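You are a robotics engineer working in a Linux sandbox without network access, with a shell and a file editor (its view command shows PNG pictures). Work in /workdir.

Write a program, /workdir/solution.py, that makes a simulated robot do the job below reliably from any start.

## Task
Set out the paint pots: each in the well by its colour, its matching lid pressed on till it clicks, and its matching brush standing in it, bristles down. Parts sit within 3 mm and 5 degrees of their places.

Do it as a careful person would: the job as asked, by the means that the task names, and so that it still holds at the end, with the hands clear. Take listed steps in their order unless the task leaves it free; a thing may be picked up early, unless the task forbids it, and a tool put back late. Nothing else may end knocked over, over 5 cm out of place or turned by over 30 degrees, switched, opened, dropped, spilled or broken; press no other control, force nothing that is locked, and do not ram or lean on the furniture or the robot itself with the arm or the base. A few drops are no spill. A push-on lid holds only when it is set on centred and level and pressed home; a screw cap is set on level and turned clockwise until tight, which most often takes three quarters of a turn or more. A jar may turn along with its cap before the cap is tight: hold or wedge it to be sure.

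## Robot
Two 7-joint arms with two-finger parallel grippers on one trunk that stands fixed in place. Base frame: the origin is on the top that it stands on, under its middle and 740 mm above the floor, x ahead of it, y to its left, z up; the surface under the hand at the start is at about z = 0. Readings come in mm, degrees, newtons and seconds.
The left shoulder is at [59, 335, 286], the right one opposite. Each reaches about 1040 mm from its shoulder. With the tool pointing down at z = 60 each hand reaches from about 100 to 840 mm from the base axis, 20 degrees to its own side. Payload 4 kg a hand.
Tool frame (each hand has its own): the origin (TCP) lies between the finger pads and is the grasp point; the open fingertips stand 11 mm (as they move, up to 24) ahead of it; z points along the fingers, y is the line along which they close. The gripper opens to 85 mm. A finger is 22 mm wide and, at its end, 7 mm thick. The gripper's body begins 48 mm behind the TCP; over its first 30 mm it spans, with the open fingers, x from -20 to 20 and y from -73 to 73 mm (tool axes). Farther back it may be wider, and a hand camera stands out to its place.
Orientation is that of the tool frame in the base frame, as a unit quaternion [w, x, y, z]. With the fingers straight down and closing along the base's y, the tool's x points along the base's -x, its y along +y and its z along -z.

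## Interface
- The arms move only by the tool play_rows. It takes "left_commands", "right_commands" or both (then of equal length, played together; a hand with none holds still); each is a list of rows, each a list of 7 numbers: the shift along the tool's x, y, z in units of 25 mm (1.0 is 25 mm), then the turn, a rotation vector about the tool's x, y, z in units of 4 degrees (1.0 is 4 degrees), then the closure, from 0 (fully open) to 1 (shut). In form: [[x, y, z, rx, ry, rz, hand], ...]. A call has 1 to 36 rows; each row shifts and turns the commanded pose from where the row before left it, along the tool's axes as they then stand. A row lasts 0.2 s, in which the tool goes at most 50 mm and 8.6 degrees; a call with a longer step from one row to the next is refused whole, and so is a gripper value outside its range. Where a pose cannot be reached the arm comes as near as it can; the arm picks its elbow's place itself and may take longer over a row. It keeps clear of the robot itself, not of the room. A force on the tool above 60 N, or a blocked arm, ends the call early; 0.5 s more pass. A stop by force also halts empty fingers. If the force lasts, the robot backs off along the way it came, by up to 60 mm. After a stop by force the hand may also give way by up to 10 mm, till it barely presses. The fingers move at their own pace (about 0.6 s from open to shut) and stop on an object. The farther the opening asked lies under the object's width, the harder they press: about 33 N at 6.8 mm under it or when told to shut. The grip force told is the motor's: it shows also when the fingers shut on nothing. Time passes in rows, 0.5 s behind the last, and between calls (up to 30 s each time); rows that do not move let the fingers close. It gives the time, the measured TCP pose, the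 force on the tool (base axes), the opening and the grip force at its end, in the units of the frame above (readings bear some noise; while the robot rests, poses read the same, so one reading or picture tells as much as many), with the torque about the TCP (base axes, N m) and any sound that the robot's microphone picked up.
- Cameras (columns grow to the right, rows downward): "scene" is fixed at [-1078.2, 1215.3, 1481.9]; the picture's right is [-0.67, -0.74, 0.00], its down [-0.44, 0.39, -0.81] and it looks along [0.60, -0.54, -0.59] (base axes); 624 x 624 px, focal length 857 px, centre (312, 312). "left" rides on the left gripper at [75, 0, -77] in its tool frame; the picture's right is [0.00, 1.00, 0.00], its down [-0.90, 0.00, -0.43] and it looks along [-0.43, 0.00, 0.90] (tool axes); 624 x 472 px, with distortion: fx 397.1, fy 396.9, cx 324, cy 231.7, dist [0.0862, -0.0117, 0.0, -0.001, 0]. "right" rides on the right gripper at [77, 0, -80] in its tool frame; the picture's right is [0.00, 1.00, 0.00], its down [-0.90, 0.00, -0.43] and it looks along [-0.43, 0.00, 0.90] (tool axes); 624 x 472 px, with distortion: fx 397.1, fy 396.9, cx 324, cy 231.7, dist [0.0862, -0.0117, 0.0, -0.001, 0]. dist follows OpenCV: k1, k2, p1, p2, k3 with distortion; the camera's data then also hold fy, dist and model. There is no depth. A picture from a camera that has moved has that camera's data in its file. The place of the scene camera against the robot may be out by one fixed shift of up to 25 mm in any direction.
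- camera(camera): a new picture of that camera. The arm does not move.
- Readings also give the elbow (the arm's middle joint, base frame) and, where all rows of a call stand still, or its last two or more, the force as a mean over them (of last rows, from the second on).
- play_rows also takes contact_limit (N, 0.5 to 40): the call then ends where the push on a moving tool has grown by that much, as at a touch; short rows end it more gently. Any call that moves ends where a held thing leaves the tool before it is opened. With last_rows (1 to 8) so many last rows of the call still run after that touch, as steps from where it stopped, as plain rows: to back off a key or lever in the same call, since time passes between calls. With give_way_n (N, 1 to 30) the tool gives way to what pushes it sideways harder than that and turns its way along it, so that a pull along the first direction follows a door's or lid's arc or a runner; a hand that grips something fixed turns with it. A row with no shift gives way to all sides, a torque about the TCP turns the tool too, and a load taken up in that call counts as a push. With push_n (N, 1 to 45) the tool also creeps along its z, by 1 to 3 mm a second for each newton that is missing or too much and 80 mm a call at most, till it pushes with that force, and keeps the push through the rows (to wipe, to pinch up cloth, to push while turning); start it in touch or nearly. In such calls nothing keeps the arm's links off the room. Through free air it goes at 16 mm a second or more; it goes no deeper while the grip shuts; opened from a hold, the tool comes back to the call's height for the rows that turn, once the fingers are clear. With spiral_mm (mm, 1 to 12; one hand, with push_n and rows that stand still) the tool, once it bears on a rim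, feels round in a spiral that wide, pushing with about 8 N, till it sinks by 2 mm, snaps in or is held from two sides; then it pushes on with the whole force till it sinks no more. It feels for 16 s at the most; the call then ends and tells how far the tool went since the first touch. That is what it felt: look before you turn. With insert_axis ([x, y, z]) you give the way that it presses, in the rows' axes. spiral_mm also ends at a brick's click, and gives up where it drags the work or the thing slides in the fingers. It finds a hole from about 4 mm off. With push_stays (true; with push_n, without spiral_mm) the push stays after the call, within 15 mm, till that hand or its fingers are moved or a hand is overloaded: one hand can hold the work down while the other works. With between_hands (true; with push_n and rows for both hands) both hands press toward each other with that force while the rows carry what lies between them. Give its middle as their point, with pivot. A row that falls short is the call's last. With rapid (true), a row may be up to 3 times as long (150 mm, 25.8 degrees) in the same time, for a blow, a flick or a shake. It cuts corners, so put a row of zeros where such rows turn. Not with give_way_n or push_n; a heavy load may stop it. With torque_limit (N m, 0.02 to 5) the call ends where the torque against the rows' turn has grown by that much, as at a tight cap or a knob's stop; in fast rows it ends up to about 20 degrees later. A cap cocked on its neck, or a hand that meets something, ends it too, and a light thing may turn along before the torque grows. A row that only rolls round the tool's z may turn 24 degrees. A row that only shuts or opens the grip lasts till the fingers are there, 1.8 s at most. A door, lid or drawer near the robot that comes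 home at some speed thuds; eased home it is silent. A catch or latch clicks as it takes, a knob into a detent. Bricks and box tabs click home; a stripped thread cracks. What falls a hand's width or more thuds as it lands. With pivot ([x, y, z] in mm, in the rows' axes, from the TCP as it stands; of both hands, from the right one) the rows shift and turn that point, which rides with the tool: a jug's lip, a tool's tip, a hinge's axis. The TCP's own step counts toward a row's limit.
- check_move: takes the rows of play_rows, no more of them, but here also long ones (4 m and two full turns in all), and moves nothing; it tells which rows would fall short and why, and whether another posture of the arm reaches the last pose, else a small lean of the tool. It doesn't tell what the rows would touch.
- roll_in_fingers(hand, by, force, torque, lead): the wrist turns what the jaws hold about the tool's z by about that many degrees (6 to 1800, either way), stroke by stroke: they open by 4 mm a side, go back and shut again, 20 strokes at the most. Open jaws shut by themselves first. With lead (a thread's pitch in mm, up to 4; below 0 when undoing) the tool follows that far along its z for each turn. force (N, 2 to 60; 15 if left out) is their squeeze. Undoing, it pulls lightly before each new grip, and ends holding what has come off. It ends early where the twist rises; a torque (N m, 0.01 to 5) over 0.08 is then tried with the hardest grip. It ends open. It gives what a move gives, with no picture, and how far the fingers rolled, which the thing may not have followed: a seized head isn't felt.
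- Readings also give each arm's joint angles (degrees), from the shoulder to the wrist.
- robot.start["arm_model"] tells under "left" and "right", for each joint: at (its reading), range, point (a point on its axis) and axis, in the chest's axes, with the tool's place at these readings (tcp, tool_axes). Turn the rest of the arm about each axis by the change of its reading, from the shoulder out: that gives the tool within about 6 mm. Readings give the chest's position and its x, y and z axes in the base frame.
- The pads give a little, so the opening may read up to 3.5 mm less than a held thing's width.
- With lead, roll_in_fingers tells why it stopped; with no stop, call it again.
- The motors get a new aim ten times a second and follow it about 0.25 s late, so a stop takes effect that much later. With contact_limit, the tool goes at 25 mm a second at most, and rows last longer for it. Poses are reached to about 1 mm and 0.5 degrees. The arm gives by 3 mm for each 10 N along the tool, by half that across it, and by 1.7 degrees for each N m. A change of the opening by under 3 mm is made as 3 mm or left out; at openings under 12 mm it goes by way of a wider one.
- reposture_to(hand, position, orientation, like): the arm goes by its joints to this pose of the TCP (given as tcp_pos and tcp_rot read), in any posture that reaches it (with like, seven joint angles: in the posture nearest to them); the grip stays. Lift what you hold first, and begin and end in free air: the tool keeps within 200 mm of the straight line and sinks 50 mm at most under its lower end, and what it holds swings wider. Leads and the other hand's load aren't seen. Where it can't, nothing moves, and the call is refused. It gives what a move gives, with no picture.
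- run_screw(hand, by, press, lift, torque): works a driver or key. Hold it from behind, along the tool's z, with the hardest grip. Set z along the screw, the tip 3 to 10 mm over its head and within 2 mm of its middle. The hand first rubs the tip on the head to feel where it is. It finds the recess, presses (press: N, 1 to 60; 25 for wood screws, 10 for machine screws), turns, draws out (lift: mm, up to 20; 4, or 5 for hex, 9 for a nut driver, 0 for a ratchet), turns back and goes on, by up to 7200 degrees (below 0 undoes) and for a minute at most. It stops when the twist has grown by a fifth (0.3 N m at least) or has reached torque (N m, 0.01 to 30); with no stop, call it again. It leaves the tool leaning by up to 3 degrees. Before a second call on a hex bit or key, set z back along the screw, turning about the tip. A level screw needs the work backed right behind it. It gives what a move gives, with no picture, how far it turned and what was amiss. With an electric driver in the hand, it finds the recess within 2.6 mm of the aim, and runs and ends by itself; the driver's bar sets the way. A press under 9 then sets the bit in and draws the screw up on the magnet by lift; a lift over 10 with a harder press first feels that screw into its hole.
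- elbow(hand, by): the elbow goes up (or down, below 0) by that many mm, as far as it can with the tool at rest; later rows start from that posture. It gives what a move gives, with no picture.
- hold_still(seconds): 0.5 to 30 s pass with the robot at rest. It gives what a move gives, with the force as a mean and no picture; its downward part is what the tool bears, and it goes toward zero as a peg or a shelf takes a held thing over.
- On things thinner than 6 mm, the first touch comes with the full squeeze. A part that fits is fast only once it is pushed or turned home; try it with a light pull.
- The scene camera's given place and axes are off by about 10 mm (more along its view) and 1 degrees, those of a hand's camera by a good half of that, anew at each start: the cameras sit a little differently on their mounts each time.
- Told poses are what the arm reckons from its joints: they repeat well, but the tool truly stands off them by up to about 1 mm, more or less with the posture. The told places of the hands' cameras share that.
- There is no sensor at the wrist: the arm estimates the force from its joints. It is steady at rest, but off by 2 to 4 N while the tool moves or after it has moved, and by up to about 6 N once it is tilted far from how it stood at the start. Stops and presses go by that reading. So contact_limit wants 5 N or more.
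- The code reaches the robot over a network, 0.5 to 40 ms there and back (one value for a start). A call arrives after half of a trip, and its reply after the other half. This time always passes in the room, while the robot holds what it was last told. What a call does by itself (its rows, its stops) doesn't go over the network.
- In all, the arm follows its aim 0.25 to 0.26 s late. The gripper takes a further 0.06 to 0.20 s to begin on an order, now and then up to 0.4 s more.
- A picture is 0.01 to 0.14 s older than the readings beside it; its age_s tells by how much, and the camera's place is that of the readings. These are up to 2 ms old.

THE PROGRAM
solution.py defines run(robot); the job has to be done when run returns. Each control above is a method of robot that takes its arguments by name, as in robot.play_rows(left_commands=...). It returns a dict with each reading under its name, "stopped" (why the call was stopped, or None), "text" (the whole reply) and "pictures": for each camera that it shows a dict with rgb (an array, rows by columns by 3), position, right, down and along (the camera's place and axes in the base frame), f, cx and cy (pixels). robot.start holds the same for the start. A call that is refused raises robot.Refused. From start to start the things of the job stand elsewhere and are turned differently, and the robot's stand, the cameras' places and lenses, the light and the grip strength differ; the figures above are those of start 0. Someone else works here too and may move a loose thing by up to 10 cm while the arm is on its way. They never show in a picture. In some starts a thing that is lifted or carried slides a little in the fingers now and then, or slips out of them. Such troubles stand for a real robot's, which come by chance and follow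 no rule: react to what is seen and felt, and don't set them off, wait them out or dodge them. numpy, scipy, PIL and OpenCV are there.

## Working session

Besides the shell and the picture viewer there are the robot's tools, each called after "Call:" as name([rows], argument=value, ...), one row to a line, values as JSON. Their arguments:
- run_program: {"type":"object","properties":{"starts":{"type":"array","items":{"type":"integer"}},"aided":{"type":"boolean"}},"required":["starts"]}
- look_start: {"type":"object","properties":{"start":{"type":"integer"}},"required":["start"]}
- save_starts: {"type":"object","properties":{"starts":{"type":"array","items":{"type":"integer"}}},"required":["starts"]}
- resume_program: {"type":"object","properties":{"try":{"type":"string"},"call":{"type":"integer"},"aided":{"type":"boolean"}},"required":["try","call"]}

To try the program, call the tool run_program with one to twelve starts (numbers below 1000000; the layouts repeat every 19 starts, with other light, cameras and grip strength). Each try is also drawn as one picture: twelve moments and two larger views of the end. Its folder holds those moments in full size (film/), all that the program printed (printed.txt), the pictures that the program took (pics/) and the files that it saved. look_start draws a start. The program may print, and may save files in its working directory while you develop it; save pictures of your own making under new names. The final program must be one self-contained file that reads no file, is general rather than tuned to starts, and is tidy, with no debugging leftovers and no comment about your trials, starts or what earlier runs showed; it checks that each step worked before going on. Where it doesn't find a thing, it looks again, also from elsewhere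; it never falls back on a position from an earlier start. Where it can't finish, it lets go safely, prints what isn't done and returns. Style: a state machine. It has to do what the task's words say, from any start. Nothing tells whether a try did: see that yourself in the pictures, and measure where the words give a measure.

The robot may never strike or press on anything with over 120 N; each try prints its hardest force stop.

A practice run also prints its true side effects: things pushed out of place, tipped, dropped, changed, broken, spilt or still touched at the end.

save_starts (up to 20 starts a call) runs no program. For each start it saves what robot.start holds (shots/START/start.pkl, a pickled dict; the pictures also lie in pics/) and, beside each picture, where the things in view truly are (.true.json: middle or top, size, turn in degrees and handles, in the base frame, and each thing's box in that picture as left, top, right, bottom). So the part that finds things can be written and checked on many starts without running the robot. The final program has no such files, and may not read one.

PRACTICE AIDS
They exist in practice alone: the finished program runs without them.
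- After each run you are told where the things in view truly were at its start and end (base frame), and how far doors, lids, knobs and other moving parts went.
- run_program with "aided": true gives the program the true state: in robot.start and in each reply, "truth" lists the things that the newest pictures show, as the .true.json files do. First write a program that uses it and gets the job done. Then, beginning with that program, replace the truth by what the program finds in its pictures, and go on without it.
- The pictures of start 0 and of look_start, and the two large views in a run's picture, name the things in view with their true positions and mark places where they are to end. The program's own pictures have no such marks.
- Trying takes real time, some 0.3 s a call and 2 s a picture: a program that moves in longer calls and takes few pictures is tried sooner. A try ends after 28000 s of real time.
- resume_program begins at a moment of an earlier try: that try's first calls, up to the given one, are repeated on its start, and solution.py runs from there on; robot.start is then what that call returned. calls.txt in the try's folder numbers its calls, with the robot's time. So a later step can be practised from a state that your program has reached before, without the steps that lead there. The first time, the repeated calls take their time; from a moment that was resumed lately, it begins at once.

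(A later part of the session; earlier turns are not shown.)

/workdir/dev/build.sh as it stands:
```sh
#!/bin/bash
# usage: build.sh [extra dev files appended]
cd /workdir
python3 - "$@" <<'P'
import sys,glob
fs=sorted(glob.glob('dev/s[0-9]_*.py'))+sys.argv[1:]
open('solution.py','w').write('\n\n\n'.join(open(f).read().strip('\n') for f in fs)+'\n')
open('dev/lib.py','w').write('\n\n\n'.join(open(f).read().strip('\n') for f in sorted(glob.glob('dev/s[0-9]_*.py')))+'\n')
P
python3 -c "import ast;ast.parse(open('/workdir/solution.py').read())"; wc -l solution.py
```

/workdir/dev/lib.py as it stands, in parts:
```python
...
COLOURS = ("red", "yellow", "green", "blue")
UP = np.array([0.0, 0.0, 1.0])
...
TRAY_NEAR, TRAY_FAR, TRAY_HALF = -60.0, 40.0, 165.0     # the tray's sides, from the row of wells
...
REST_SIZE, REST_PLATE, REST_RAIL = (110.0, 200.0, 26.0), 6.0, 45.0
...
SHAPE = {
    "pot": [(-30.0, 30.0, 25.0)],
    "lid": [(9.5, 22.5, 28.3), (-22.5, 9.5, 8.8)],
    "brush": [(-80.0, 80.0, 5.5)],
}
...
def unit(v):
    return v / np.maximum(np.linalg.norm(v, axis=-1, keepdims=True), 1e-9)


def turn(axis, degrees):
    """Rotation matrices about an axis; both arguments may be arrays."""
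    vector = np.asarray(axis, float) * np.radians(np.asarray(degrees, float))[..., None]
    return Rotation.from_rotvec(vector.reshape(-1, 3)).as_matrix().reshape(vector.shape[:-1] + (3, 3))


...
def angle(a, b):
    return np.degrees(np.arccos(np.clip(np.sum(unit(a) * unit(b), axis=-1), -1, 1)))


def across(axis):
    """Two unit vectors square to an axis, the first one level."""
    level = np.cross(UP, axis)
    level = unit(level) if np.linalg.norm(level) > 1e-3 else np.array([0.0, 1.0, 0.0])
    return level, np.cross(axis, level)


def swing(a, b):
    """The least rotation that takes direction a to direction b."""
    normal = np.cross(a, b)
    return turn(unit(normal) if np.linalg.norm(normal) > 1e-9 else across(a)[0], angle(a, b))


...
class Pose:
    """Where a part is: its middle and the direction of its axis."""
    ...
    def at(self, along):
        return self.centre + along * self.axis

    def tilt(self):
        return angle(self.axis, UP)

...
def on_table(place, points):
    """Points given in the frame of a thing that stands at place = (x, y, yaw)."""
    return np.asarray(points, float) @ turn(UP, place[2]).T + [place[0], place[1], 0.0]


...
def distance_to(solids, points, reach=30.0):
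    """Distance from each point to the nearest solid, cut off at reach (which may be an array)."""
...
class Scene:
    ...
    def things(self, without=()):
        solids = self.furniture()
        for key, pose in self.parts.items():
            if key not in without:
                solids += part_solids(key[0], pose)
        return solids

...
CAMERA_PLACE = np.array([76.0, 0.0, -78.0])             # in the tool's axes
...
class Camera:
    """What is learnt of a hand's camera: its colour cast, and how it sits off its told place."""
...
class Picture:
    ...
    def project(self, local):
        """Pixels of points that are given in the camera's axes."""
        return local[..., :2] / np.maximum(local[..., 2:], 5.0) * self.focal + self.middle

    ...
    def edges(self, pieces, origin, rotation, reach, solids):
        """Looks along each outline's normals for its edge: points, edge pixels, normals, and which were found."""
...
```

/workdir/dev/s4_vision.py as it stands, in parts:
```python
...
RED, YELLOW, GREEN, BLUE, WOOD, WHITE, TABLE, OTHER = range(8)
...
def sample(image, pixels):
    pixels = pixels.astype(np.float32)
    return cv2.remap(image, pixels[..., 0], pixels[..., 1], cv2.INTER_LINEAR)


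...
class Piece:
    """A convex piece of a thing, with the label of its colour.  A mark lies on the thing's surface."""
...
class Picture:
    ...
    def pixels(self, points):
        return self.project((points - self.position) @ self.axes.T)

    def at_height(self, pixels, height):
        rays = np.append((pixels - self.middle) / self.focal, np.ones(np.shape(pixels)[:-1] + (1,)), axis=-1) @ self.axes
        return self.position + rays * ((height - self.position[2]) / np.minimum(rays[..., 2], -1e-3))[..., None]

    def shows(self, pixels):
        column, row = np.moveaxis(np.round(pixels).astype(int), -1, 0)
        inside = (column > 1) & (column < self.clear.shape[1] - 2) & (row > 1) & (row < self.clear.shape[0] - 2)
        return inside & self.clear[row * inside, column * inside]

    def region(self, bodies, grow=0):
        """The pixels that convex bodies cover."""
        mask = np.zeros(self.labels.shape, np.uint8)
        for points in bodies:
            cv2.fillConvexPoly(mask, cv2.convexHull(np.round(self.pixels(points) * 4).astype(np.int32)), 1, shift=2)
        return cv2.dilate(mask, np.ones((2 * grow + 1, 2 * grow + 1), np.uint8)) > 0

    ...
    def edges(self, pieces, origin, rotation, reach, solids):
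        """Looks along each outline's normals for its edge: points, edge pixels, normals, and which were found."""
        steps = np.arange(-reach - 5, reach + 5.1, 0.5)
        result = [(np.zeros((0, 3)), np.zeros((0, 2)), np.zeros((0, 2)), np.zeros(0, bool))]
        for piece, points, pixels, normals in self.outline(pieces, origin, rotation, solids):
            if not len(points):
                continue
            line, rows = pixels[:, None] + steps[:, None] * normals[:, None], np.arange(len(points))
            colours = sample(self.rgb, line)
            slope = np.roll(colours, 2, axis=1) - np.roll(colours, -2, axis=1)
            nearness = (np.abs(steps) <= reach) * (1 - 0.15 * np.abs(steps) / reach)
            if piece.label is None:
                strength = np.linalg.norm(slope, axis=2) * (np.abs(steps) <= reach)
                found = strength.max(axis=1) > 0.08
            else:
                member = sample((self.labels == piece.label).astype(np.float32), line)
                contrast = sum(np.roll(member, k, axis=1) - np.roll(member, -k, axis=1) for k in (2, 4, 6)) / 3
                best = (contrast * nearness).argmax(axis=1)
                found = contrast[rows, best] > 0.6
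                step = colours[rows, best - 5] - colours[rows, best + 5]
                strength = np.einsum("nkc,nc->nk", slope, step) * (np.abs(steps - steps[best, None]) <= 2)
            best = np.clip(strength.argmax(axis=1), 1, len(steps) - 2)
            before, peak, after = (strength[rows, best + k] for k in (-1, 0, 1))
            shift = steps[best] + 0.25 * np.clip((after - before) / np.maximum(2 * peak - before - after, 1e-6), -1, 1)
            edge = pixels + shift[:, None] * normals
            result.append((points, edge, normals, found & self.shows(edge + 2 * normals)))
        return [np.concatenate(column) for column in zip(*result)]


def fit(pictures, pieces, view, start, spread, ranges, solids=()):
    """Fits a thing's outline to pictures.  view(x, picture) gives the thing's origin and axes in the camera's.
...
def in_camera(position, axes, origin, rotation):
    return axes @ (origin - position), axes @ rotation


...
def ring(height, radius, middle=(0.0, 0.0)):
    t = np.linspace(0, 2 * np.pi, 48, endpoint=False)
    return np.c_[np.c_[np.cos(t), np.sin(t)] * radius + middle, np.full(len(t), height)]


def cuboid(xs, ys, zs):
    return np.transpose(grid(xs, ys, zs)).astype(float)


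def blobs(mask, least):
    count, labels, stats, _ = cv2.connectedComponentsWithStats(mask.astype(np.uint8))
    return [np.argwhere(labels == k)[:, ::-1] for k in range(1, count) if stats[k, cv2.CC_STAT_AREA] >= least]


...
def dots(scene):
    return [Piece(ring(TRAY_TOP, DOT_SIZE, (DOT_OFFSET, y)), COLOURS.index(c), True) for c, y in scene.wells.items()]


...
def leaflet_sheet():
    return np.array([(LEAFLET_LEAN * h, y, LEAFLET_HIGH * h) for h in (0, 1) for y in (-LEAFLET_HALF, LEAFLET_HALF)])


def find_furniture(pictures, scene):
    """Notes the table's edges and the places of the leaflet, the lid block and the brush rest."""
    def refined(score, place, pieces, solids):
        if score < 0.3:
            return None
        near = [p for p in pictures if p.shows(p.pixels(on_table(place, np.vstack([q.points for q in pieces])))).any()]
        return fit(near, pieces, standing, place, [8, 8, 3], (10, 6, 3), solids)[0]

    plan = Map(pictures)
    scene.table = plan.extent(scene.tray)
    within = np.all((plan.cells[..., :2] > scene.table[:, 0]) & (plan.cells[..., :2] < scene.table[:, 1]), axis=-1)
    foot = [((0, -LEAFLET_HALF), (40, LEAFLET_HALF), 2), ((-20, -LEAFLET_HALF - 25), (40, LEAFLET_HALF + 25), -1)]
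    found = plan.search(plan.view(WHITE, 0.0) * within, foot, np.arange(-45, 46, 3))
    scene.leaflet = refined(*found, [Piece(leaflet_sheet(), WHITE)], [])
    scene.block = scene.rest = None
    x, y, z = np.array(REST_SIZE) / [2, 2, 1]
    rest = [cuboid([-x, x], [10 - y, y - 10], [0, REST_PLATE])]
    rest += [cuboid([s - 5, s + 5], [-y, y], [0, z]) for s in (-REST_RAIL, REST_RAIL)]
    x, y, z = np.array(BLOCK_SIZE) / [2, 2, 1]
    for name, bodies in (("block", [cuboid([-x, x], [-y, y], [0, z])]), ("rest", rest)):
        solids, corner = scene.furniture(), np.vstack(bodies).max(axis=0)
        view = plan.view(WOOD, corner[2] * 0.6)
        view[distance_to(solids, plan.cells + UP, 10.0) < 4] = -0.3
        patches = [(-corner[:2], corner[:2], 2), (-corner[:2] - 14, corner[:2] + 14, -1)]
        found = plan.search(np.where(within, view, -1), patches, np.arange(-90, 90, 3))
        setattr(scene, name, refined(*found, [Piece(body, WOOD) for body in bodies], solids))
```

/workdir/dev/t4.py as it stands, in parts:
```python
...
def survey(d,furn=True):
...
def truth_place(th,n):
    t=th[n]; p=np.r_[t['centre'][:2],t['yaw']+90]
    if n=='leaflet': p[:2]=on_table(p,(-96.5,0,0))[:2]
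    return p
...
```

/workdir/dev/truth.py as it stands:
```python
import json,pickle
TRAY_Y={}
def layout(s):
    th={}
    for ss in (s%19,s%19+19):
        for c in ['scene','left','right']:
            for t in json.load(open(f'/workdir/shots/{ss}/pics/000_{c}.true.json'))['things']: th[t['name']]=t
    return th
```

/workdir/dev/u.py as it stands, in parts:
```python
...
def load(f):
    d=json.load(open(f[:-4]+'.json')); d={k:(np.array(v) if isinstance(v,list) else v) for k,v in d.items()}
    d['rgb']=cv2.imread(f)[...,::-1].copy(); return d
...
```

View /workdir/v/a.png

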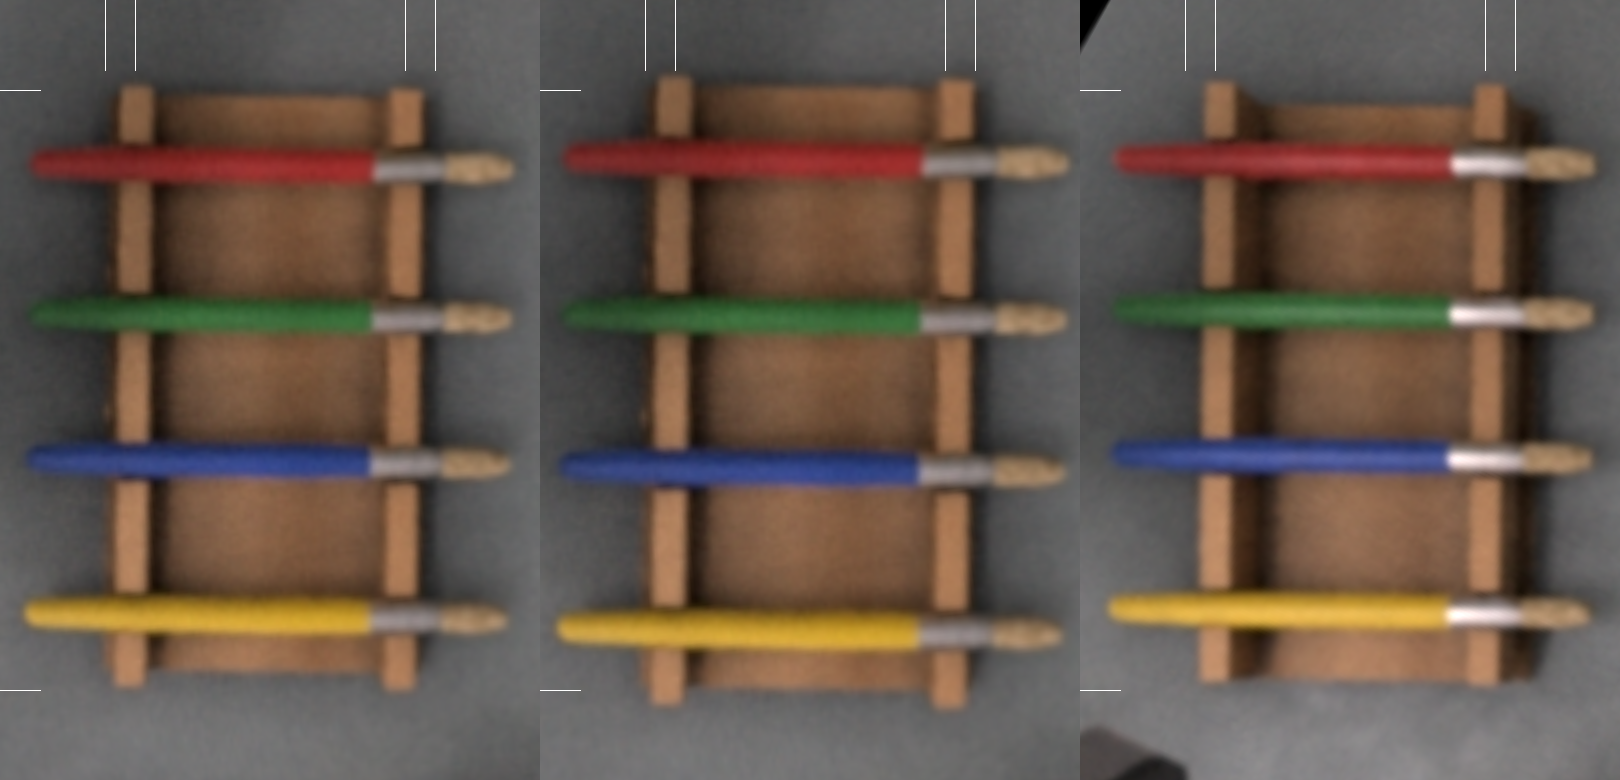

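```bash
cd /workdir; python3 - <<'E'
s=open('dev/s4_vision.py').read()
s=s.replace("rest = [cuboid([-x, x], [10 - y, y - 10], [0, REST_PLATE])]","rest = [cuboid([-x, x], [-y, y], [0, REST_PLATE])]")
s=s.replace("""                member = sample((self.labels == piece.label).astype(np.float32), line)
""","""                painted = (self.labels <= BLUE) & (piece.label > BLUE)      # paint may lie over wood or paper
                member = sample(np.float32(self.labels == piece.label) + np.float32(0.5) * painted, line)
""")
s+='''

# ---------------------------------------------------------------- the parts in the pictures

# The painted pieces of each part as (along, radius), and the ways it can lie as (height, tilt).
PROFILE = {
    "pot": [[(-30, 25), (30, 25)]],
    "lid": [[(9.5, 28.3), (20.5, 28.3), (22.5, 26.5)], [(-22.5, 8.8), (9.5, 8.8)]],
    "brush": [[(-35, 5.5), (50, 5.5), (78, 4), (80, 2.5)]],
}
RESTING = {
    "pot": [(30, 0), (25, 90)],
    "lid": [(23, 0), (29, 0), (20, 60), (29, 90), (22.5, 180)],
    "brush": [(24, 90), (5.5, 90), (40, 90)],
}


def part_pieces(key):
    def turned(profile):
        return np.vstack([ring(along, radius) for along, radius in profile])

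    pieces = [Piece(turned(profile), COLOURS.index(key[1])) for profile in PROFILE[key[0]]]
    if key[0] == "brush":
        pieces += [Piece(turned([(-59, 5.3), (-35, 5.3)])), Piece(turned([(-80, 2), (-76, 4), (-68, 5.2), (-59, 4.6)]), WOOD)]
    return pieces


def part_bodies(kind, pose):
    """The whole part as convex bodies, for masking it in pictures."""
    return [pose.centre + piece.points @ swing(UP, pose.axis).T for piece in part_pieces((kind, COLOURS[0]))]


def nudged(pose, x):
    """A pose that is shifted by x[:3], tilted by x[3] and swung by x[4], as origin and axes."""
    level, other = across(pose.axis)
    return pose.centre + x[:3], turn(x[3] * level + x[4] * other, 1.0) @ swing(UP, pose.axis)


def measure(key, pose, pictures, solids, spread, ranges=(8, 5, 3, 2)):
    """Fits a part to the pictures.  Returns its pose and how well they bear it out (0 to 1)."""
    def view(x, picture):
        return in_camera(picture.position, picture.axes, *nudged(pose, x))

    x, support = fit(pictures, part_pieces(key), view, np.zeros(5), spread, ranges, solids)
    centre, axes = nudged(pose, x)
    return Pose(centre, axes[:, 2]), support[:, 1].sum() / (support[:, 0].sum() + 5)


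def guesses(picture, key, scene):
    """Resting poses of a part, each with its misfit in mm, whose outlines are like a patch of its colour."""
    kind, colour = key
    known = [on_table(scene.tray, dot.points) for dot in dots(scene)]
    known += [on_table(scene.tray, dot.points[:, ::-1] * [0, 1, 1] + [TRAY_NEAR, 0, 58]) for dot in dots(scene)]
    known += [body for other, pose in scene.parts.items() if other[1] == colour and other != key
              for body in part_bodies(other[0], pose)]
    if scene.leaflet is not None:
        known.append(on_table(scene.leaflet, leaflet_sheet()))
    mask = (picture.labels == COLOURS.index(colour)) & picture.clear & ~picture.region(known, 2)
    poses = [(height, turn(UP, yaw) @ turn([0, 1, 0], tilt)) for height, tilt in RESTING[kind]
             for yaw in (range(0, 360, 6) if tilt % 180 else [0])]
    heights, frames = (np.array(column) for column in zip(*poses))
    points = np.vstack([ring(*circle)[::3] for profile in PROFILE[kind] for circle in profile]) @ frames.transpose(0, 2, 1)
    compass, found = ring(0, 1)[::2, :2], []
    for blob in blobs(cv2.morphologyEx(mask.astype(np.uint8), cv2.MORPH_CLOSE, np.ones((3, 3))), 150):
        middle = np.tile(blob.mean(axis=0), (len(poses), 1))
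        for _ in range(2):
            centres = picture.at_height(middle, heights)
            excess = (blob @ compass.T).max(axis=0) - (picture.pixels(centres[:, None] + points) @ compass.T).max(axis=1)
            shift = excess @ compass * 2 / len(compass)
            middle += shift
        misfit = np.sqrt(np.mean((excess - shift @ compass.T) ** 2, axis=1))
        misfit *= np.linalg.norm(centres - picture.position, axis=1) / picture.focal[0]
        misfit[~np.all((centres[:, :2] > scene.table[:, 0]) & (centres[:, :2] < scene.table[:, 1]), axis=1)] = np.inf
        found += [(misfit[k], Pose(centres[k], frames[k, :, 2])) for k in np.flatnonzero(misfit < 6)]
    return found


def locate(key, pictures, scene):
    """The pose of a loose part that the pictures bear out best, and how well (None if it is not seen)."""
    solids, tried, best = scene.things(without=[key]), [], (None, 0.0)
    for _, pose in sorted((guess for picture in pictures for guess in guesses(picture, key, scene)), key=lambda g: g[0]):
        if len(tried) == 6:
            break
        if any(np.linalg.norm(pose.centre - old.centre) < 14 and angle(pose.axis, old.axis) < 35 for old in tried):
            continue
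        tried.append(pose)
        near = sorted((p for p in pictures if p.shows(p.pixels(pose.centre))), key=lambda p: np.linalg.norm(p.position - pose.centre))
        if near:
            fitted, score = measure(key, pose, near[:4], solids, [10, 10, 2, 3, 3 if pose.tilt() % 180 < 1 else 10])
            score -= 0.02 * max(abs(fitted.centre[2] - pose.centre[2]) - 5, 0)
            if score > best[1]:
                best = fitted, score
    return best
'''
open('dev/s4_vision.py','w').write(s)
E
dev/build.sh; cat > dev/t6.py <<'E'
from t4 import *
NAME={'pot':'paint pot','lid':'funnel lid','brush':'chubby brush'}
def tpose(t):
    R=turn(UP,t['yaw']); 
    return Pose(np.array(t['centre']),R@turn([1,0,0],t['tilt'])@UP)
if __name__=='__main__':
  for d in sorted(glob.glob('/workdir/runs/00[78]_start*')):
    s,th,scene,pics,info=survey(d); t0=time.time()
    print(s,'rest',scene.rest-truth_place(th,'brush rest'),'blk',scene.block-truth_place(th,'lid block'),'tray',scene.tray)
    for kind in ('pot','lid','brush'):
        o=''
        for c in COLOURS:
            key=(kind,c); pose,sc=locate(key,pics,scene); t=th[c+' '+NAME[kind]]
            if pose is None: o+=' NONE'; continue
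            scene.parts[key]=pose
            e=pose.centre-t['centre']
            o+=' | %.2f %4.1f %4.1f %4.1f t%3.0f/%2d'%(sc,*e,pose.tilt(),t['tilt'])
            if t['tilt']>30: o+=' a%d'%((np.degrees(np.arctan2(pose.axis[1],pose.axis[0]))-(t['yaw'] if kind=='brush' else 0)+180)%360-180)
        print('  ',o)
    print(round(time.time()-t0,1))
E
cd dev; python3 t6.py
```

```text
1070 solution.py
0 rest [ 1.3 -1.8  0.5] blk [-0.4 -0.5 -0.1] tray [259.6 -31.2   0.4]
    | 0.96 -0.5 -0.5 -2.0 t  4/ 0 | 0.57  0.5  0.7 -3.5 t  0/ 0 | 0.66  0.6 -0.6 -2.3 t  3/ 0 | 0.64  1.0  1.1 -1.1 t  3/ 0
    | 0.91  0.6 -0.6  1.4 t  1/ 4 | 0.96  1.1 -1.1  0.3 t  3/ 4 | 0.94 -1.7 -0.6 -0.3 t  1/ 0 | 0.88  1.2 -1.8 -1.6 t  2/ 0
    | 0.83 -2.7 -4.2 -13.7 t 89/90 a-89 | 0.82 -0.3 -1.4  0.1 t 90/90 a-89 | 0.86 -3.2 -2.4 -13.7 t 89/90 a-89 | 0.86 -0.4 -1.6  0.9 t 90/90 a-89
8.7
7 rest [-1.4 -0.5 -0.7] blk [ 0.8 -0.5 -0.4] tray [310.3  20.2  -0.9]
    | 0.64  1.7  0.9 -2.2 t  3/ 0 | 0.80 -1.4 -0.3 -0.6 t  4/ 0 | 0.70 -0.9 -0.3 -2.2 t  3/ 0 | 0.91  1.4  2.0 -1.9 t  5/ 0
    | 0.85  1.9  0.9 -2.9 t  3/ 0 | 0.91 -1.5 -0.7  1.0 t 61/61 a-86 | 0.73 -0.5  0.2 -0.7 t  0/ 0 | 0.84 -0.4 -0.9 -0.6 t 62/60 a-25
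    | 0.89  0.6  0.7  0.7 t 90/90 a-91 | 0.90 -0.9 -0.9 -0.4 t 87/90 a-92 | 0.79  1.9  0.7  0.5 t 89/90 a-91 | 0.87 -2.8  1.2  1.3 t 90/90 a-91
8.4
1 rest [ 2.7 -3.1  0.3] blk [ 0.  -1.   0.3] tray [211.4 -82.    0.7]
    | 0.81  1.6  0.7 -2.8 t  3/ 0 | 0.56  1.7  2.0 -1.2 t  2/ 0 | 0.52  1.9  1.5 -2.6 t  1/ 0 | 0.85 -0.6 -1.2 -2.0 t  4/ 0
    | 0.95 -0.5 -0.5  1.6 t 60/60 a5 | 0.45 -8.7 -20.6 -9.0 t 60/ 0 | 0.92  0.6 -0.6  0.0 t 90/90 a97 | 0.76  0.4 -4.4 -5.2 t  2/ 0
    | 0.86  0.8 -4.8 -13.6 t 89/90 a-89 | 0.84  0.6 -1.6  0.8 t 91/90 a-89 | 0.86  1.9 -2.1  0.5 t 90/90 a-89 | 0.90  1.7 -2.1  0.2 t 90/90 a-89
8.1
10 rest [ 0.6 -1.   0.5] blk [-0.1  0.6 -0.1] tray [260.   70.3   0.2]
    | 0.82 -1.2  1.0  1.0 t  3/ 0 | 0.76 -0.6 -0.3 -1.1 t  3/ 0 | 0.39 -1.3 -0.9 -0.9 t  3/ 0 | 0.78 -1.6  0.2 -0.9 t  3/ 0
    | 0.94  0.1  1.0 -2.2 t  9/ 0 | 0.93 -0.6  0.9  1.3 t 60/60 a4 | 0.97 -1.3 -0.2  0.0 t  1/ 0 | 0.97  0.2  1.5 -2.2 t  1/ 0
    | 0.78  0.8 -0.5  0.4 t 90/90 a-89 | 0.87 -0.1  0.3  0.5 t 91/90 a-88 | 0.82  0.1 -0.3  0.5 t 90/90 a-89 | 0.88  0.3  0.9  0.8 t 90/90 a-89
9.1
2 rest [ 1.  -0.2 -0.5] blk [0.5 0.6 0.6] tray [310.6  21.6  -0.1]
    | 0.71  0.3  0.8 -0.6 t  1/ 0 | 0.56 -0.2  0.2  0.6 t  2/ 0 | 0.59 -0.8  0.1 -1.1 t  4/ 0 | 0.89 -0.5  1.6 -1.9 t  5/ 0
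    | 0.88 22.8  5.2 -8.4 t 60/ 0 | 0.92  0.9  1.0 -0.1 t 59/60 a-98 | 0.78  0.6  0.8  0.7 t 59/60 a13 | 0.92  3.1 -0.1 -2.2 t  4/ 0
    | 0.81 -5.0 -2.9 -17.4 t 89/90 a-90 | 0.80  0.6  0.9  0.2 t 90/90 a-90 | 0.84  1.3  0.9 -0.3 t 90/90 a-90 | 0.85  0.2  1.2 -0.1 t 90/90 a-90
9.8
3 rest [ 1.  -1.1  0.4] blk [-0.3  0.8  0.3] tray [309.2  20.2   0.3]
    | 0.89 -0.4  2.0  1.2 t  4/ 0 | 0.70 -1.7  0.9 -0.5 t  3/ 0 | 0.67 -1.0  0.1  0.0 t  4/ 0 | 0.62 -0.8  1.0 -2.5 t  1/ 0
    | 0.91 20.9  9.3 -8.3 t 61/ 0 | 0.94  0.8  2.1  2.4 t  2/ 0 | 0.80 -0.0  2.5 -1.9 t  2/ 0 | 0.86  1.4  1.0 -1.1 t  3/ 0
    | 0.84 -1.2 -0.2  0.4 t 91/90 a-89 | 0.90  0.0 -9.7 -15.2 t 86/90 a-91 | 0.79 -0.7 -0.4  0.8 t 90/90 a-89 | 0.84  1.0  0.5  1.3 t 90/90 a-89
10.8
4 rest [-0.4 -0.5 -0.2] blk [ 1.5  0.3 -0.4] tray [ 309.5 -179.7   -0.2]
    | 0.96 -0.1 -0.6 -2.2 t  3/ 0 | 0.62 -0.7  0.2 -2.7 t  2/ 0 | 0.57  0.7 -1.3 -1.0 t  3/ 0 | 0.80  0.3 -0.1 -2.9 t  3/ 0
    | 0.95  0.5  0.6  1.0 t  2/ 0 | 0.89 -0.4  0.5  0.9 t  1/ 0 | 0.93 -0.7  0.7  0.4 t 59/60 a111 | 0.72  0.7  1.0  0.8 t  1/ 0
    | 0.89  0.9 -7.3 -18.3 t 92/90 a-89 | 0.91  0.7 -0.2 -0.4 t 90/90 a-90 | 0.91  0.1 -5.2 -13.4 t 89/90 a-90 | 0.92  0.7 -3.3 -13.0 t 89/90 a-90
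6.7
5 rest [ 1.3 -1.3  0.7] blk [0.1 0.5 0.2] tray [310.9 -78.9   0.5]
    | 0.92 -0.0  0.9 -1.9 t  3/ 0 | 0.87 -1.1  0.7 -2.3 t  5/ 0 | 0.67  0.9  0.1 -3.4 t  1/ 0 | 0.84 -0.3 -0.9 -2.6 t  3/ 0
    | 0.98 -1.0  0.5  2.0 t  2/ 3 | 0.93 -0.9  0.2  2.8 t  3/ 4 | 0.74 -0.3  0.7  0.3 t 59/60 a5 | 0.95  1.9  0.1 -1.0 t  1/ 4
    | 0.88  1.4  0.5  1.1 t 90/90 a-89 | 0.87  0.1  0.9  1.3 t 91/90 a-89 | 0.88  1.0  0.4  1.1 t 90/90 a-88 | 0.89  0.4  0.9 -0.1 t 90/90 a-90
9.2
6 rest [-0.6  1.1 -0.2] blk [ 1.5  0.9 -0.2] tray [ 309.9 -178.9   -0.1]
    | 0.95  0.6  1.6 -1.3 t  3/ 0 | 0.88  0.7  0.4 -1.1 t  5/ 0 | 0.64  0.4  0.5 -3.6 t  1/ 0 | 0.88  0.0 -0.1 -2.7 t  3/ 0
    | 0.81  0.6  1.7  0.7 t  2/ 0 | 0.89  0.0  1.4  0.6 t  1/ 0 | 0.92  1.5  0.9 -0.0 t  2/ 0 | 0.88 -0.1  0.5 -1.2 t  1/ 0
    | 0.90 -38.1 -25.7 -0.0 t 89/90 a90 | 0.84 -5.1 -0.8 -17.1 t 92/90 a-90 | 0.85 -4.5 -4.3 -17.0 t 91/90 a-89 | 0.85 -0.5  0.9  0.1 t 91/90 a-90
7.0
8 rest [-1.4 -1.3 -0.1] blk [-1.4 -0.1 -0. ] tray [308.7  19.1   0. ]
    | 0.82 -1.1  1.1 -2.3 t  1/ 0 | 0.74 -2.0  0.3 -0.0 t  3/ 0 | 0.64 -1.1  2.7 -3.3 t  1/ 0 | 0.88 -1.9  1.1 -2.9 t  4/ 0
    | 0.86 17.9 13.9 -8.5 t 61/ 0 | 0.95 -1.6 -1.2  1.2 t  2/ 0 | 0.86  2.1  3.6 -6.6 t  7/ 0 | 0.88 -0.9 -0.1 -0.0 t 60/60 a-54
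    | 0.88 -1.4 -0.9  0.4 t 90/90 a-90 | 0.89 -0.5 -1.2  0.0 t 90/90 a-90 | 0.88 -1.4 -1.4  0.4 t 89/90 a-90 | 0.90 -1.4 -1.0  0.0 t 90/90 a-90
10.4
9 rest [-0.2 -0.6 -0.1] blk [ 0.9 -0.1 -0.3] tray [310.3  20.7  -0. ]
    | 0.76  1.8  0.2 -1.8 t  2/ 0 | 0.71  1.0 -0.1 -0.9 t  2/ 0 | 0.67  0.7  0.9 -1.1 t  1/ 0 | 0.90  0.2  1.5 -2.6 t  4/ 0
    | 0.91 21.8  9.3 -8.9 t 60/ 0 | 0.85  0.4  0.4  0.3 t  1/ 0 | 0.77  1.0  0.0 -0.0 t 59/61 a6 | 0.84  0.4 -0.9  0.2 t 61/61 a19
    | 0.90 -0.2 -0.3 -0.1 t 90/90 a-90 | 0.92  0.1 -0.2  0.7 t 90/90 a-90 | 0.88 -0.4  0.4  0.0 t 90/90 a-89 | 0.92 -0.3  0.4  0.5 t 90/90 a-90
8.0
```

```bash
cd /workdir/dev; cat > ov.py <<'E'
from t6 import *
def overlay(p,key,pose,solids,size=300,span=None,reach=3):
    c=p.pixels(pose.centre); d=np.linalg.norm(pose.centre-p.position)
    r=(span or (90 if key[0]=='brush' else 48))*397/d; k=size/(2*r)
    M=np.array([[k,0,size/2-k*c[0]],[0,k,size/2-k*c[1]]])
    im=cv2.warpAffine((np.clip(p.rgb*0.5,0,1)**0.7*255).astype(np.uint8)[...,::-1].copy(),M,(size,size),flags=cv2.INTER_CUBIC)
    o,R=in_camera(p.position,p.axes,pose.centre,swing(UP,pose.axis))
    pts,edge,nrm,found=p.edges(part_pieces(key),o,R,reach,solids)
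    for u,e,f in zip(p.project(o+pts@R.T),edge,found):
        cv2.circle(im,tuple(np.round((M@np.r_[u,1])*4).astype(int)),3,(255,255,255) if f else (255,0,255),-1,cv2.LINE_AA,2)
        if f: cv2.circle(im,tuple(np.round((M@np.r_[e,1])*4).astype(int)),3,(255,255,0),-1,cv2.LINE_AA,2)
    return im
def sheet(ims,cols,f='/workdir/v/a.png'):
    ims=list(ims); ims+=[0*ims[0]]*(-len(ims)%cols); cv2.imwrite(f,np.vstack([np.hstack(ims[i:i+cols]) for i in range(0,len(ims),cols)]))
if __name__=='__main__':
    s,th,scene,pics,info=survey('/workdir/runs/008_start3'); ims=[]
    for key in [('pot',c) for c in COLOURS]+[('lid','red'),('lid','yellow')]:
        t=th[key[1]+' '+NAME[key[0]]]; pose=Pose(np.array(t['centre']),UP)
        near=sorted((p for p in pics if p.shows(p.pixels(pose.centre))), key=lambda p: np.linalg.norm(p.position - pose.centre))
        ims+=[overlay(p,key,pose,scene.things(),reach=4) for p in near[:3]]
    sheet(ims,5)
E
python3 ov.py
```

```text
(no output)
```

View /workdir/v/a.png

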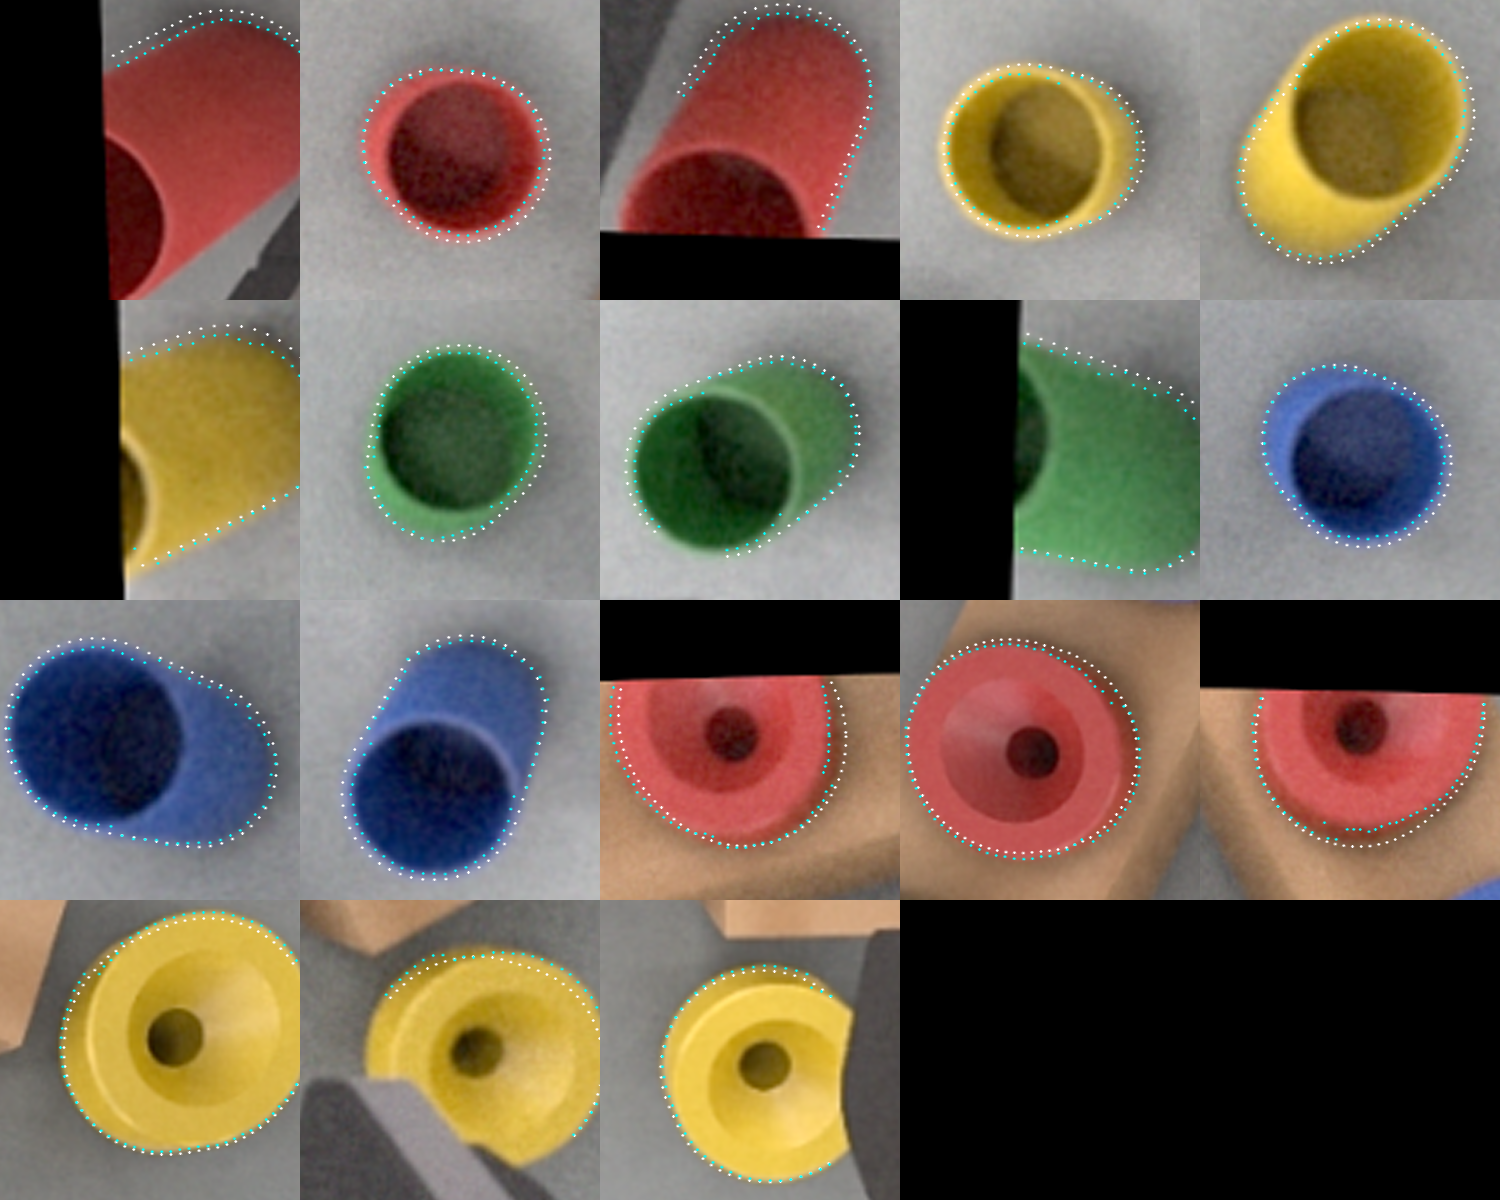

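```bash
cd /workdir; python3 - <<'E'
s=open('dev/s4_vision.py').read()
s=s.replace("""                step = colours[rows, best - 5] - colours[rows, best + 5]
""","""                inner, outer = colours[rows, best - 5], colours[rows, best + 5]
                if piece.label <= BLUE:                 # leave out what mere shading of the paint can do
                    inner = unit(inner) * np.sum(unit(inner) * outer, axis=1, keepdims=True)
                step = inner - outer
""").replace("np.abs(steps - steps[best, None]) <= 2)","np.abs(steps - steps[best, None]) <= 2.5)")
s=s.replace("""        tried.append(pose)
""","""        if sunk(key[0], pose, solids):
            continue
        tried.append(pose)
""")
s=s.replace("def locate(key","""def sunk(kind, pose, solids):
    \"\"\"Whether a part in that pose would be inside something else.\"\"\"
    a, b, _ = SHAPE[kind][0]
    return distance_to(solids, pose.at(np.linspace(a, b, 33)[:, None])).min() < -3.5


def locate(key""")
open('dev/s4_vision.py','w').write(s)
E
dev/build.sh; cd dev; python3 t6.py | grep -v '^[0-9.]*$' | cut -c1-150; python3 ov.py
```

```text
1081 solution.py
0 rest [ 1.7 -1.9  0.5] blk [-0.2 -0.5 -0.1] tray [259.6 -31.2   0.4]
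    | 0.96 -0.4  0.1 -2.7 t  3/ 0 | 0.50  0.2  1.5 -3.4 t  2/ 0 | 0.70  0.5 -0.2 -2.2 t  3/ 0 | 0.76  0.5  1.5 -1.4 t  3/ 0
    | 0.96  0.1 -0.5  2.0 t  2/ 4 | 0.77  1.7 -1.1 -1.5 t  2/ 4 | 0.97 -1.4 -0.5 -0.4 t  1/ 0 | 0.98  0.5 -0.4  2.2 t  2/ 0
    | 0.82 -2.5 -4.3 -14.1 t 89/90 a-89 | 0.62 -0.1 -2.1 -0.5 t 89/90 a-89 | 0.85 -0.2 -1.4  0.5 t 91/90 a-89 | 0.86 -0.4 -1.6  1.0 t 90/90 a-89
7 rest [-1.  -0.5 -0.6] blk [ 0.8 -0.5 -0.4] tray [310.3  20.2  -0.9]
    | 0.67  1.6  0.8 -2.2 t  3/ 0 | 0.61 -0.7 -0.3 -0.7 t  3/ 0 | 0.78 -1.4  0.2 -2.3 t  3/ 0 | 0.93  1.3  2.1 -1.8 t  5/ 0
    | 0.94 -0.2 -1.5  1.9 t  2/ 0 | 0.81  0.2 -2.1 -3.2 t 63/61 a-86 | 0.86 -0.6 -0.2  0.6 t  1/ 0 | 0.86  0.8 -1.4 -2.2 t 60/60 a-26
    | 0.85  0.1  0.6  0.2 t 90/90 a-91 | 0.71 -3.9 -11.7 -18.2 t 89/90 a-91 | 0.84  0.9  0.9 -0.2 t 89/90 a-91 | 0.87 -3.3  1.0  1.5 t 90/90 a-91
1 rest [ 2.9 -3.2  0.3] blk [ 0.  -0.9  0.3] tray [211.4 -82.    0.7]
    | 0.86  1.5  0.7 -2.6 t  3/ 0 | 0.51  1.3  2.0 -1.4 t  3/ 0 | 0.62  1.9  1.6 -2.5 t  1/ 0 | 0.95 -0.6 -1.4 -1.5 t  4/ 0
    | 0.86  0.1 -0.9 -1.8 t 61/60 a4 | 0.55  1.0 -1.7 -0.9 t  1/ 0 | 0.97  0.6 -0.3 -0.8 t 90/90 a97 | 0.97 -0.4 -1.0  1.5 t  2/ 0
    | 0.84  1.0 -4.8 -13.8 t 90/90 a-89 | 0.61  1.9 -2.2 -0.4 t 90/90 a-89 | 0.87  1.7 -2.1  0.4 t 90/90 a-89 | 0.87  1.5 -2.1  0.1 t 90/90 a-89
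10 rest [ 0.6 -1.1  0.5] blk [-0.   0.6 -0.1] tray [260.   70.3   0.2]
    | 0.79 -1.0  1.1  1.0 t  3/ 0 | 0.64 -0.5  0.3 -2.1 t  4/ 0 | 0.43 -1.4 -0.8 -0.8 t  3/ 0 | 0.85 -2.1  0.6 -1.4 t  4/ 0
    | 0.94 -1.1 -0.2  2.8 t  2/ 0 | 0.67  0.4  0.5 -1.4 t 63/60 a3 | 0.92 -1.2 -0.1  0.3 t  1/ 0 | 0.98 -0.5  0.7  1.7 t  1/ 0
    | 0.80  0.9 -0.4  0.7 t 90/90 a-89 | 0.65 -1.0  1.3  1.1 t 91/90 a-89 | 0.85  0.1 -0.3  0.6 t 90/90 a-89 | 0.87  0.2  0.8  0.8 t 90/90 a-89
2 rest [ 1.  -0.2 -0.5] blk [0.5 0.6 0.6] tray [310.6  21.6  -0.1]
    | 0.73  0.3  0.3 -1.5 t  1/ 0 | 0.45 -1.0 -0.6 -0.9 t  2/ 0 | 0.80  0.4  0.7 -1.8 t  4/ 0 | 0.96 -0.5  1.7 -1.6 t  4/ 0
    | 0.93 -0.0  0.9  2.2 t  1/ 0 | 0.60  1.0  0.3 -1.7 t 62/60 a-97 | 0.83  0.8  1.4  0.1 t 59/60 a13 | 0.95  0.7  0.8  1.9 t  2/ 0
    | 0.79 -5.1 -3.2 -17.0 t 89/90 a-90 | 0.62 -0.2  0.9 -0.6 t 91/90 a-90 | 0.87  1.4  1.0 -0.1 t 90/90 a-90 | 0.89  0.5  1.2 -0.0 t 90/90 a-90
3 rest [ 1.1 -1.1  0.4] blk [-0.3  0.8  0.3] tray [309.2  20.2   0.3]
    | 0.87 -0.5  1.9  1.3 t  4/ 0 | 0.64 -1.8  1.8 -2.1 t  5/ 0 | 0.76 -1.0  0.7  0.2 t  3/ 0 | 0.80 -0.8  0.9 -1.7 t  2/ 0
    | 0.93 -0.8  1.4  1.8 t  2/ 0 | 0.75  1.9  1.3  0.0 t  1/ 0 | 0.84 -0.6  1.5  0.2 t  2/ 0 | 0.95 -0.6  1.2  2.3 t  1/ 0
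    | 0.81 -1.3 -0.1  0.8 t 91/90 a-89 | 0.73 -0.0 -11.0 -17.6 t 87/90 a-91 | 0.83 -0.6 -0.4  1.0 t 90/90 a-89 | 0.86  0.9  0.4  1.3 t 90/90 a-89
4 rest [-0.2 -0.6 -0.2] blk [ 1.5  0.3 -0.4] tray [ 309.5 -179.7   -0.2]
    | 0.96  0.1 -0.0 -2.8 t  3/ 0 | 0.53 -0.9  0.3 -2.4 t  1/ 0 | 0.69  0.4 -1.4 -0.4 t  3/ 0 | 0.92  0.5 -0.1 -1.9 t  3/ 0
    | 0.94  0.1  0.7  1.9 t  1/ 0 | 0.48 -0.0 -1.6  0.4 t  4/ 0 | 0.87 -0.3  0.6  0.2 t 59/60 a112 | 0.94  0.9  1.0  1.5 t  1/ 0
    | 0.84 -2.0  4.4 15.2 t 86/90 a-91 | 0.70  0.7 -0.9 -2.0 t 91/90 a-89 | 0.89 -1.6 -4.4 -13.4 t 89/90 a-90 | 0.91  0.0  0.1 -0.4 t 90/90 a-90
5 rest [ 1.3 -1.4  0.8] blk [0.  0.5 0.2] tray [310.9 -78.9   0.5]
    | 0.92  0.1  1.2 -2.3 t  3/ 0 | 0.81 -1.1  1.7 -3.7 t  4/ 0 | 0.72  0.8  0.2 -3.2 t  1/ 0 | 0.88 -0.1 -1.0 -2.2 t  3/ 0
    | 0.91 -0.8 -0.1  1.5 t  2/ 3 | 0.67 -0.1 -0.3  3.5 t  3/ 4 | 0.77 -0.5  1.2 -0.0 t 60/60 a5 | 0.95  1.9 -0.0 -0.8 t  1/ 4
    | 0.81  1.4  0.5  0.8 t 90/90 a-88 | 0.62 -0.4  0.4  0.8 t 91/90 a-89 | 0.84  0.8  0.6  1.1 t 90/90 a-88 | 0.88  0.1  1.0 -0.1 t 90/90 a-89
6 rest [-0.6  1.1 -0.2] blk [ 1.5  0.9 -0.2] tray [ 309.9 -178.9   -0.1]
    | 0.93  1.4  1.7 -2.8 t  3/ 0 | 0.71  2.5  1.9 -4.3 t  4/ 0 | 0.72  0.3  0.6 -3.5 t  1/ 0 | 0.95  0.2 -0.1 -2.0 t  3/ 0
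    | 0.95  0.7  1.4  1.2 t  2/ 0 | 0.64  1.4 -0.7 -0.1 t  2/ 0 | 0.97  0.8  1.5  1.8 t  1/ 0 | 0.97 -0.2  0.5  0.1 t  2/ 0
    | 0.83 -37.8 -25.4  0.0 t 90/90 a90 | 0.46 -6.4 -1.4 -18.4 t 92/90 a-89 | 0.82 -0.8  1.1  0.2 t 91/90 a-90 | 0.86 -0.4  0.9  0.2 t 91/90 a-90
8 rest [-1.4 -1.3 -0. ] blk [-1.4 -0.1 -0. ] tray [308.6  19.1   0. ]
    | 0.83 -1.2  1.2 -2.2 t  1/ 0 | 0.67 -2.4  1.4 -2.8 t  4/ 0 | 0.71 -1.1  3.1 -3.2 t  2/ 0 | 0.91 -1.8  0.9 -2.5 t  4/ 0
    | 0.95 -1.5 -0.3  3.0 t  2/ 0 | 0.88 -1.8 -1.3  0.9 t  2/ 0 | 0.81 -0.9 -0.0  0.4 t  1/ 0 | 0.80 -0.7 -0.5 -0.6 t 59/60 a-54
    | 0.82 -1.5 -0.8  0.4 t 90/90 a-90 | 0.72 -1.2 -1.5  0.8 t 90/90 a-90 | 0.87 -1.5 -1.3  0.6 t 90/90 a-90 | 0.89 -1.5 -1.2  0.2 t 90/90 a-90
9 rest [-0.  -0.7 -0. ] blk [ 0.9 -0.1 -0.3] tray [310.3  20.7  -0. ]
    | 0.74  1.7 -0.0 -1.8 t  2/ 0 | 0.66  0.8  0.8 -3.0 t  4/ 0 | 0.70  0.4  0.8 -0.6 t  1/ 0 | 0.92  0.2  1.5 -2.3 t  4/ 0
    | 0.94  0.2  0.1  2.8 t  2/ 0 | 0.70  0.5 -0.5  1.0 t  2/ 0 | 0.76  1.0  0.4 -0.5 t 60/61 a6 | 0.78  0.9 -1.0 -1.1 t 61/61 a20
    | 0.82 -0.4 -0.1  0.1 t 90/90 a-90 | 0.65 -0.4 -0.9  0.8 t 90/90 a-90 | 0.88 -0.5  0.4  0.5 t 90/90 a-89 | 0.90 -0.4  0.3  0.7 t 90/90 a-90
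```

```bash
cd /workdir/dev; cat > t7.py <<'E'
from ov import *
import json
def loadpic(f,cam,opening=85):
    d=json.load(open(f[:-4]+'.json')); d['rgb']=cv2.imread(f)[...,::-1].copy()
    A=np.array([d['right'],d['down'],d['along']]); C=np.array([[0,1,0],[-.9026,0,-.4305],[-.4305,0,.9026]])
    R=A.T@C; return Picture(d,cam,np.array(d['position'])-R@CAMERA_PLACE,R,opening)
if __name__=='__main__':
    cam=Camera(); ims=[]
    for f,box in (('002_start1/pics/017_left',(0,80,200,280)),('005_start16/pics/051_left',(230,130,430,330)),('005_start16/pics/012_left',(230,160,430,360)),('002_start1/pics/011_left',(100,140,300,340)),('002_start1/pics/007_left',(50,70,150,170)),('002_start1/pics/007_left',(450,80,550,180))):
        im=cv2.imread('/workdir/runs/'+f+'.png')[box[1]:box[3],box[0]:box[2]]; ims.append(cv2.resize(im,(500,500),interpolation=cv2.INTER_NEAREST))
    sheet(ims,3)
    s,th,scene,pics,info=survey('/workdir/runs/008_start3',False)
    im=cv2.imread('/workdir/runs/002_start1/pics/007_left.png')
    print(im[150,68:84,::-1].T); print(im[104:120,112,::-1].T)
    im=cv2.imread('/workdir/runs/002_start1/pics/017_left.png'); print(im[82:100,60,::-1].T)
E
python3 t7.py
```

```text
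[[ 63  62  69  91 109 115 113 117 133 156 162 165 165 163 164 166]
 [ 68  66  66  81  91  96  93  96 110 137 145 148 147 146 146 151]
 [ 70  65  61  67  69  69  65  57  51  51  43  40  37  35  36  38]]
[[ 77  90  99 104 114 123 127 129 124 117 116 106 101 118 144 144]
 [ 62  74  82  86  92  97 102 104 100  94  93  85  82  98 123 123]
 [ 48  58  62  64  67  73  72  71  66  63  64  53  45  43  48  33]]
[[ 84  83  86  83  77  74  77  78  82  96 138 176 188 180 133  93  85  83]
 [ 96  96  97  94  89  85  87  89  93  99 133 164 172 164 118  77  69  65]
 [101 101 101  96  92  92  92  92  88  79  85  87  82  77  41   6   0   0]]
```

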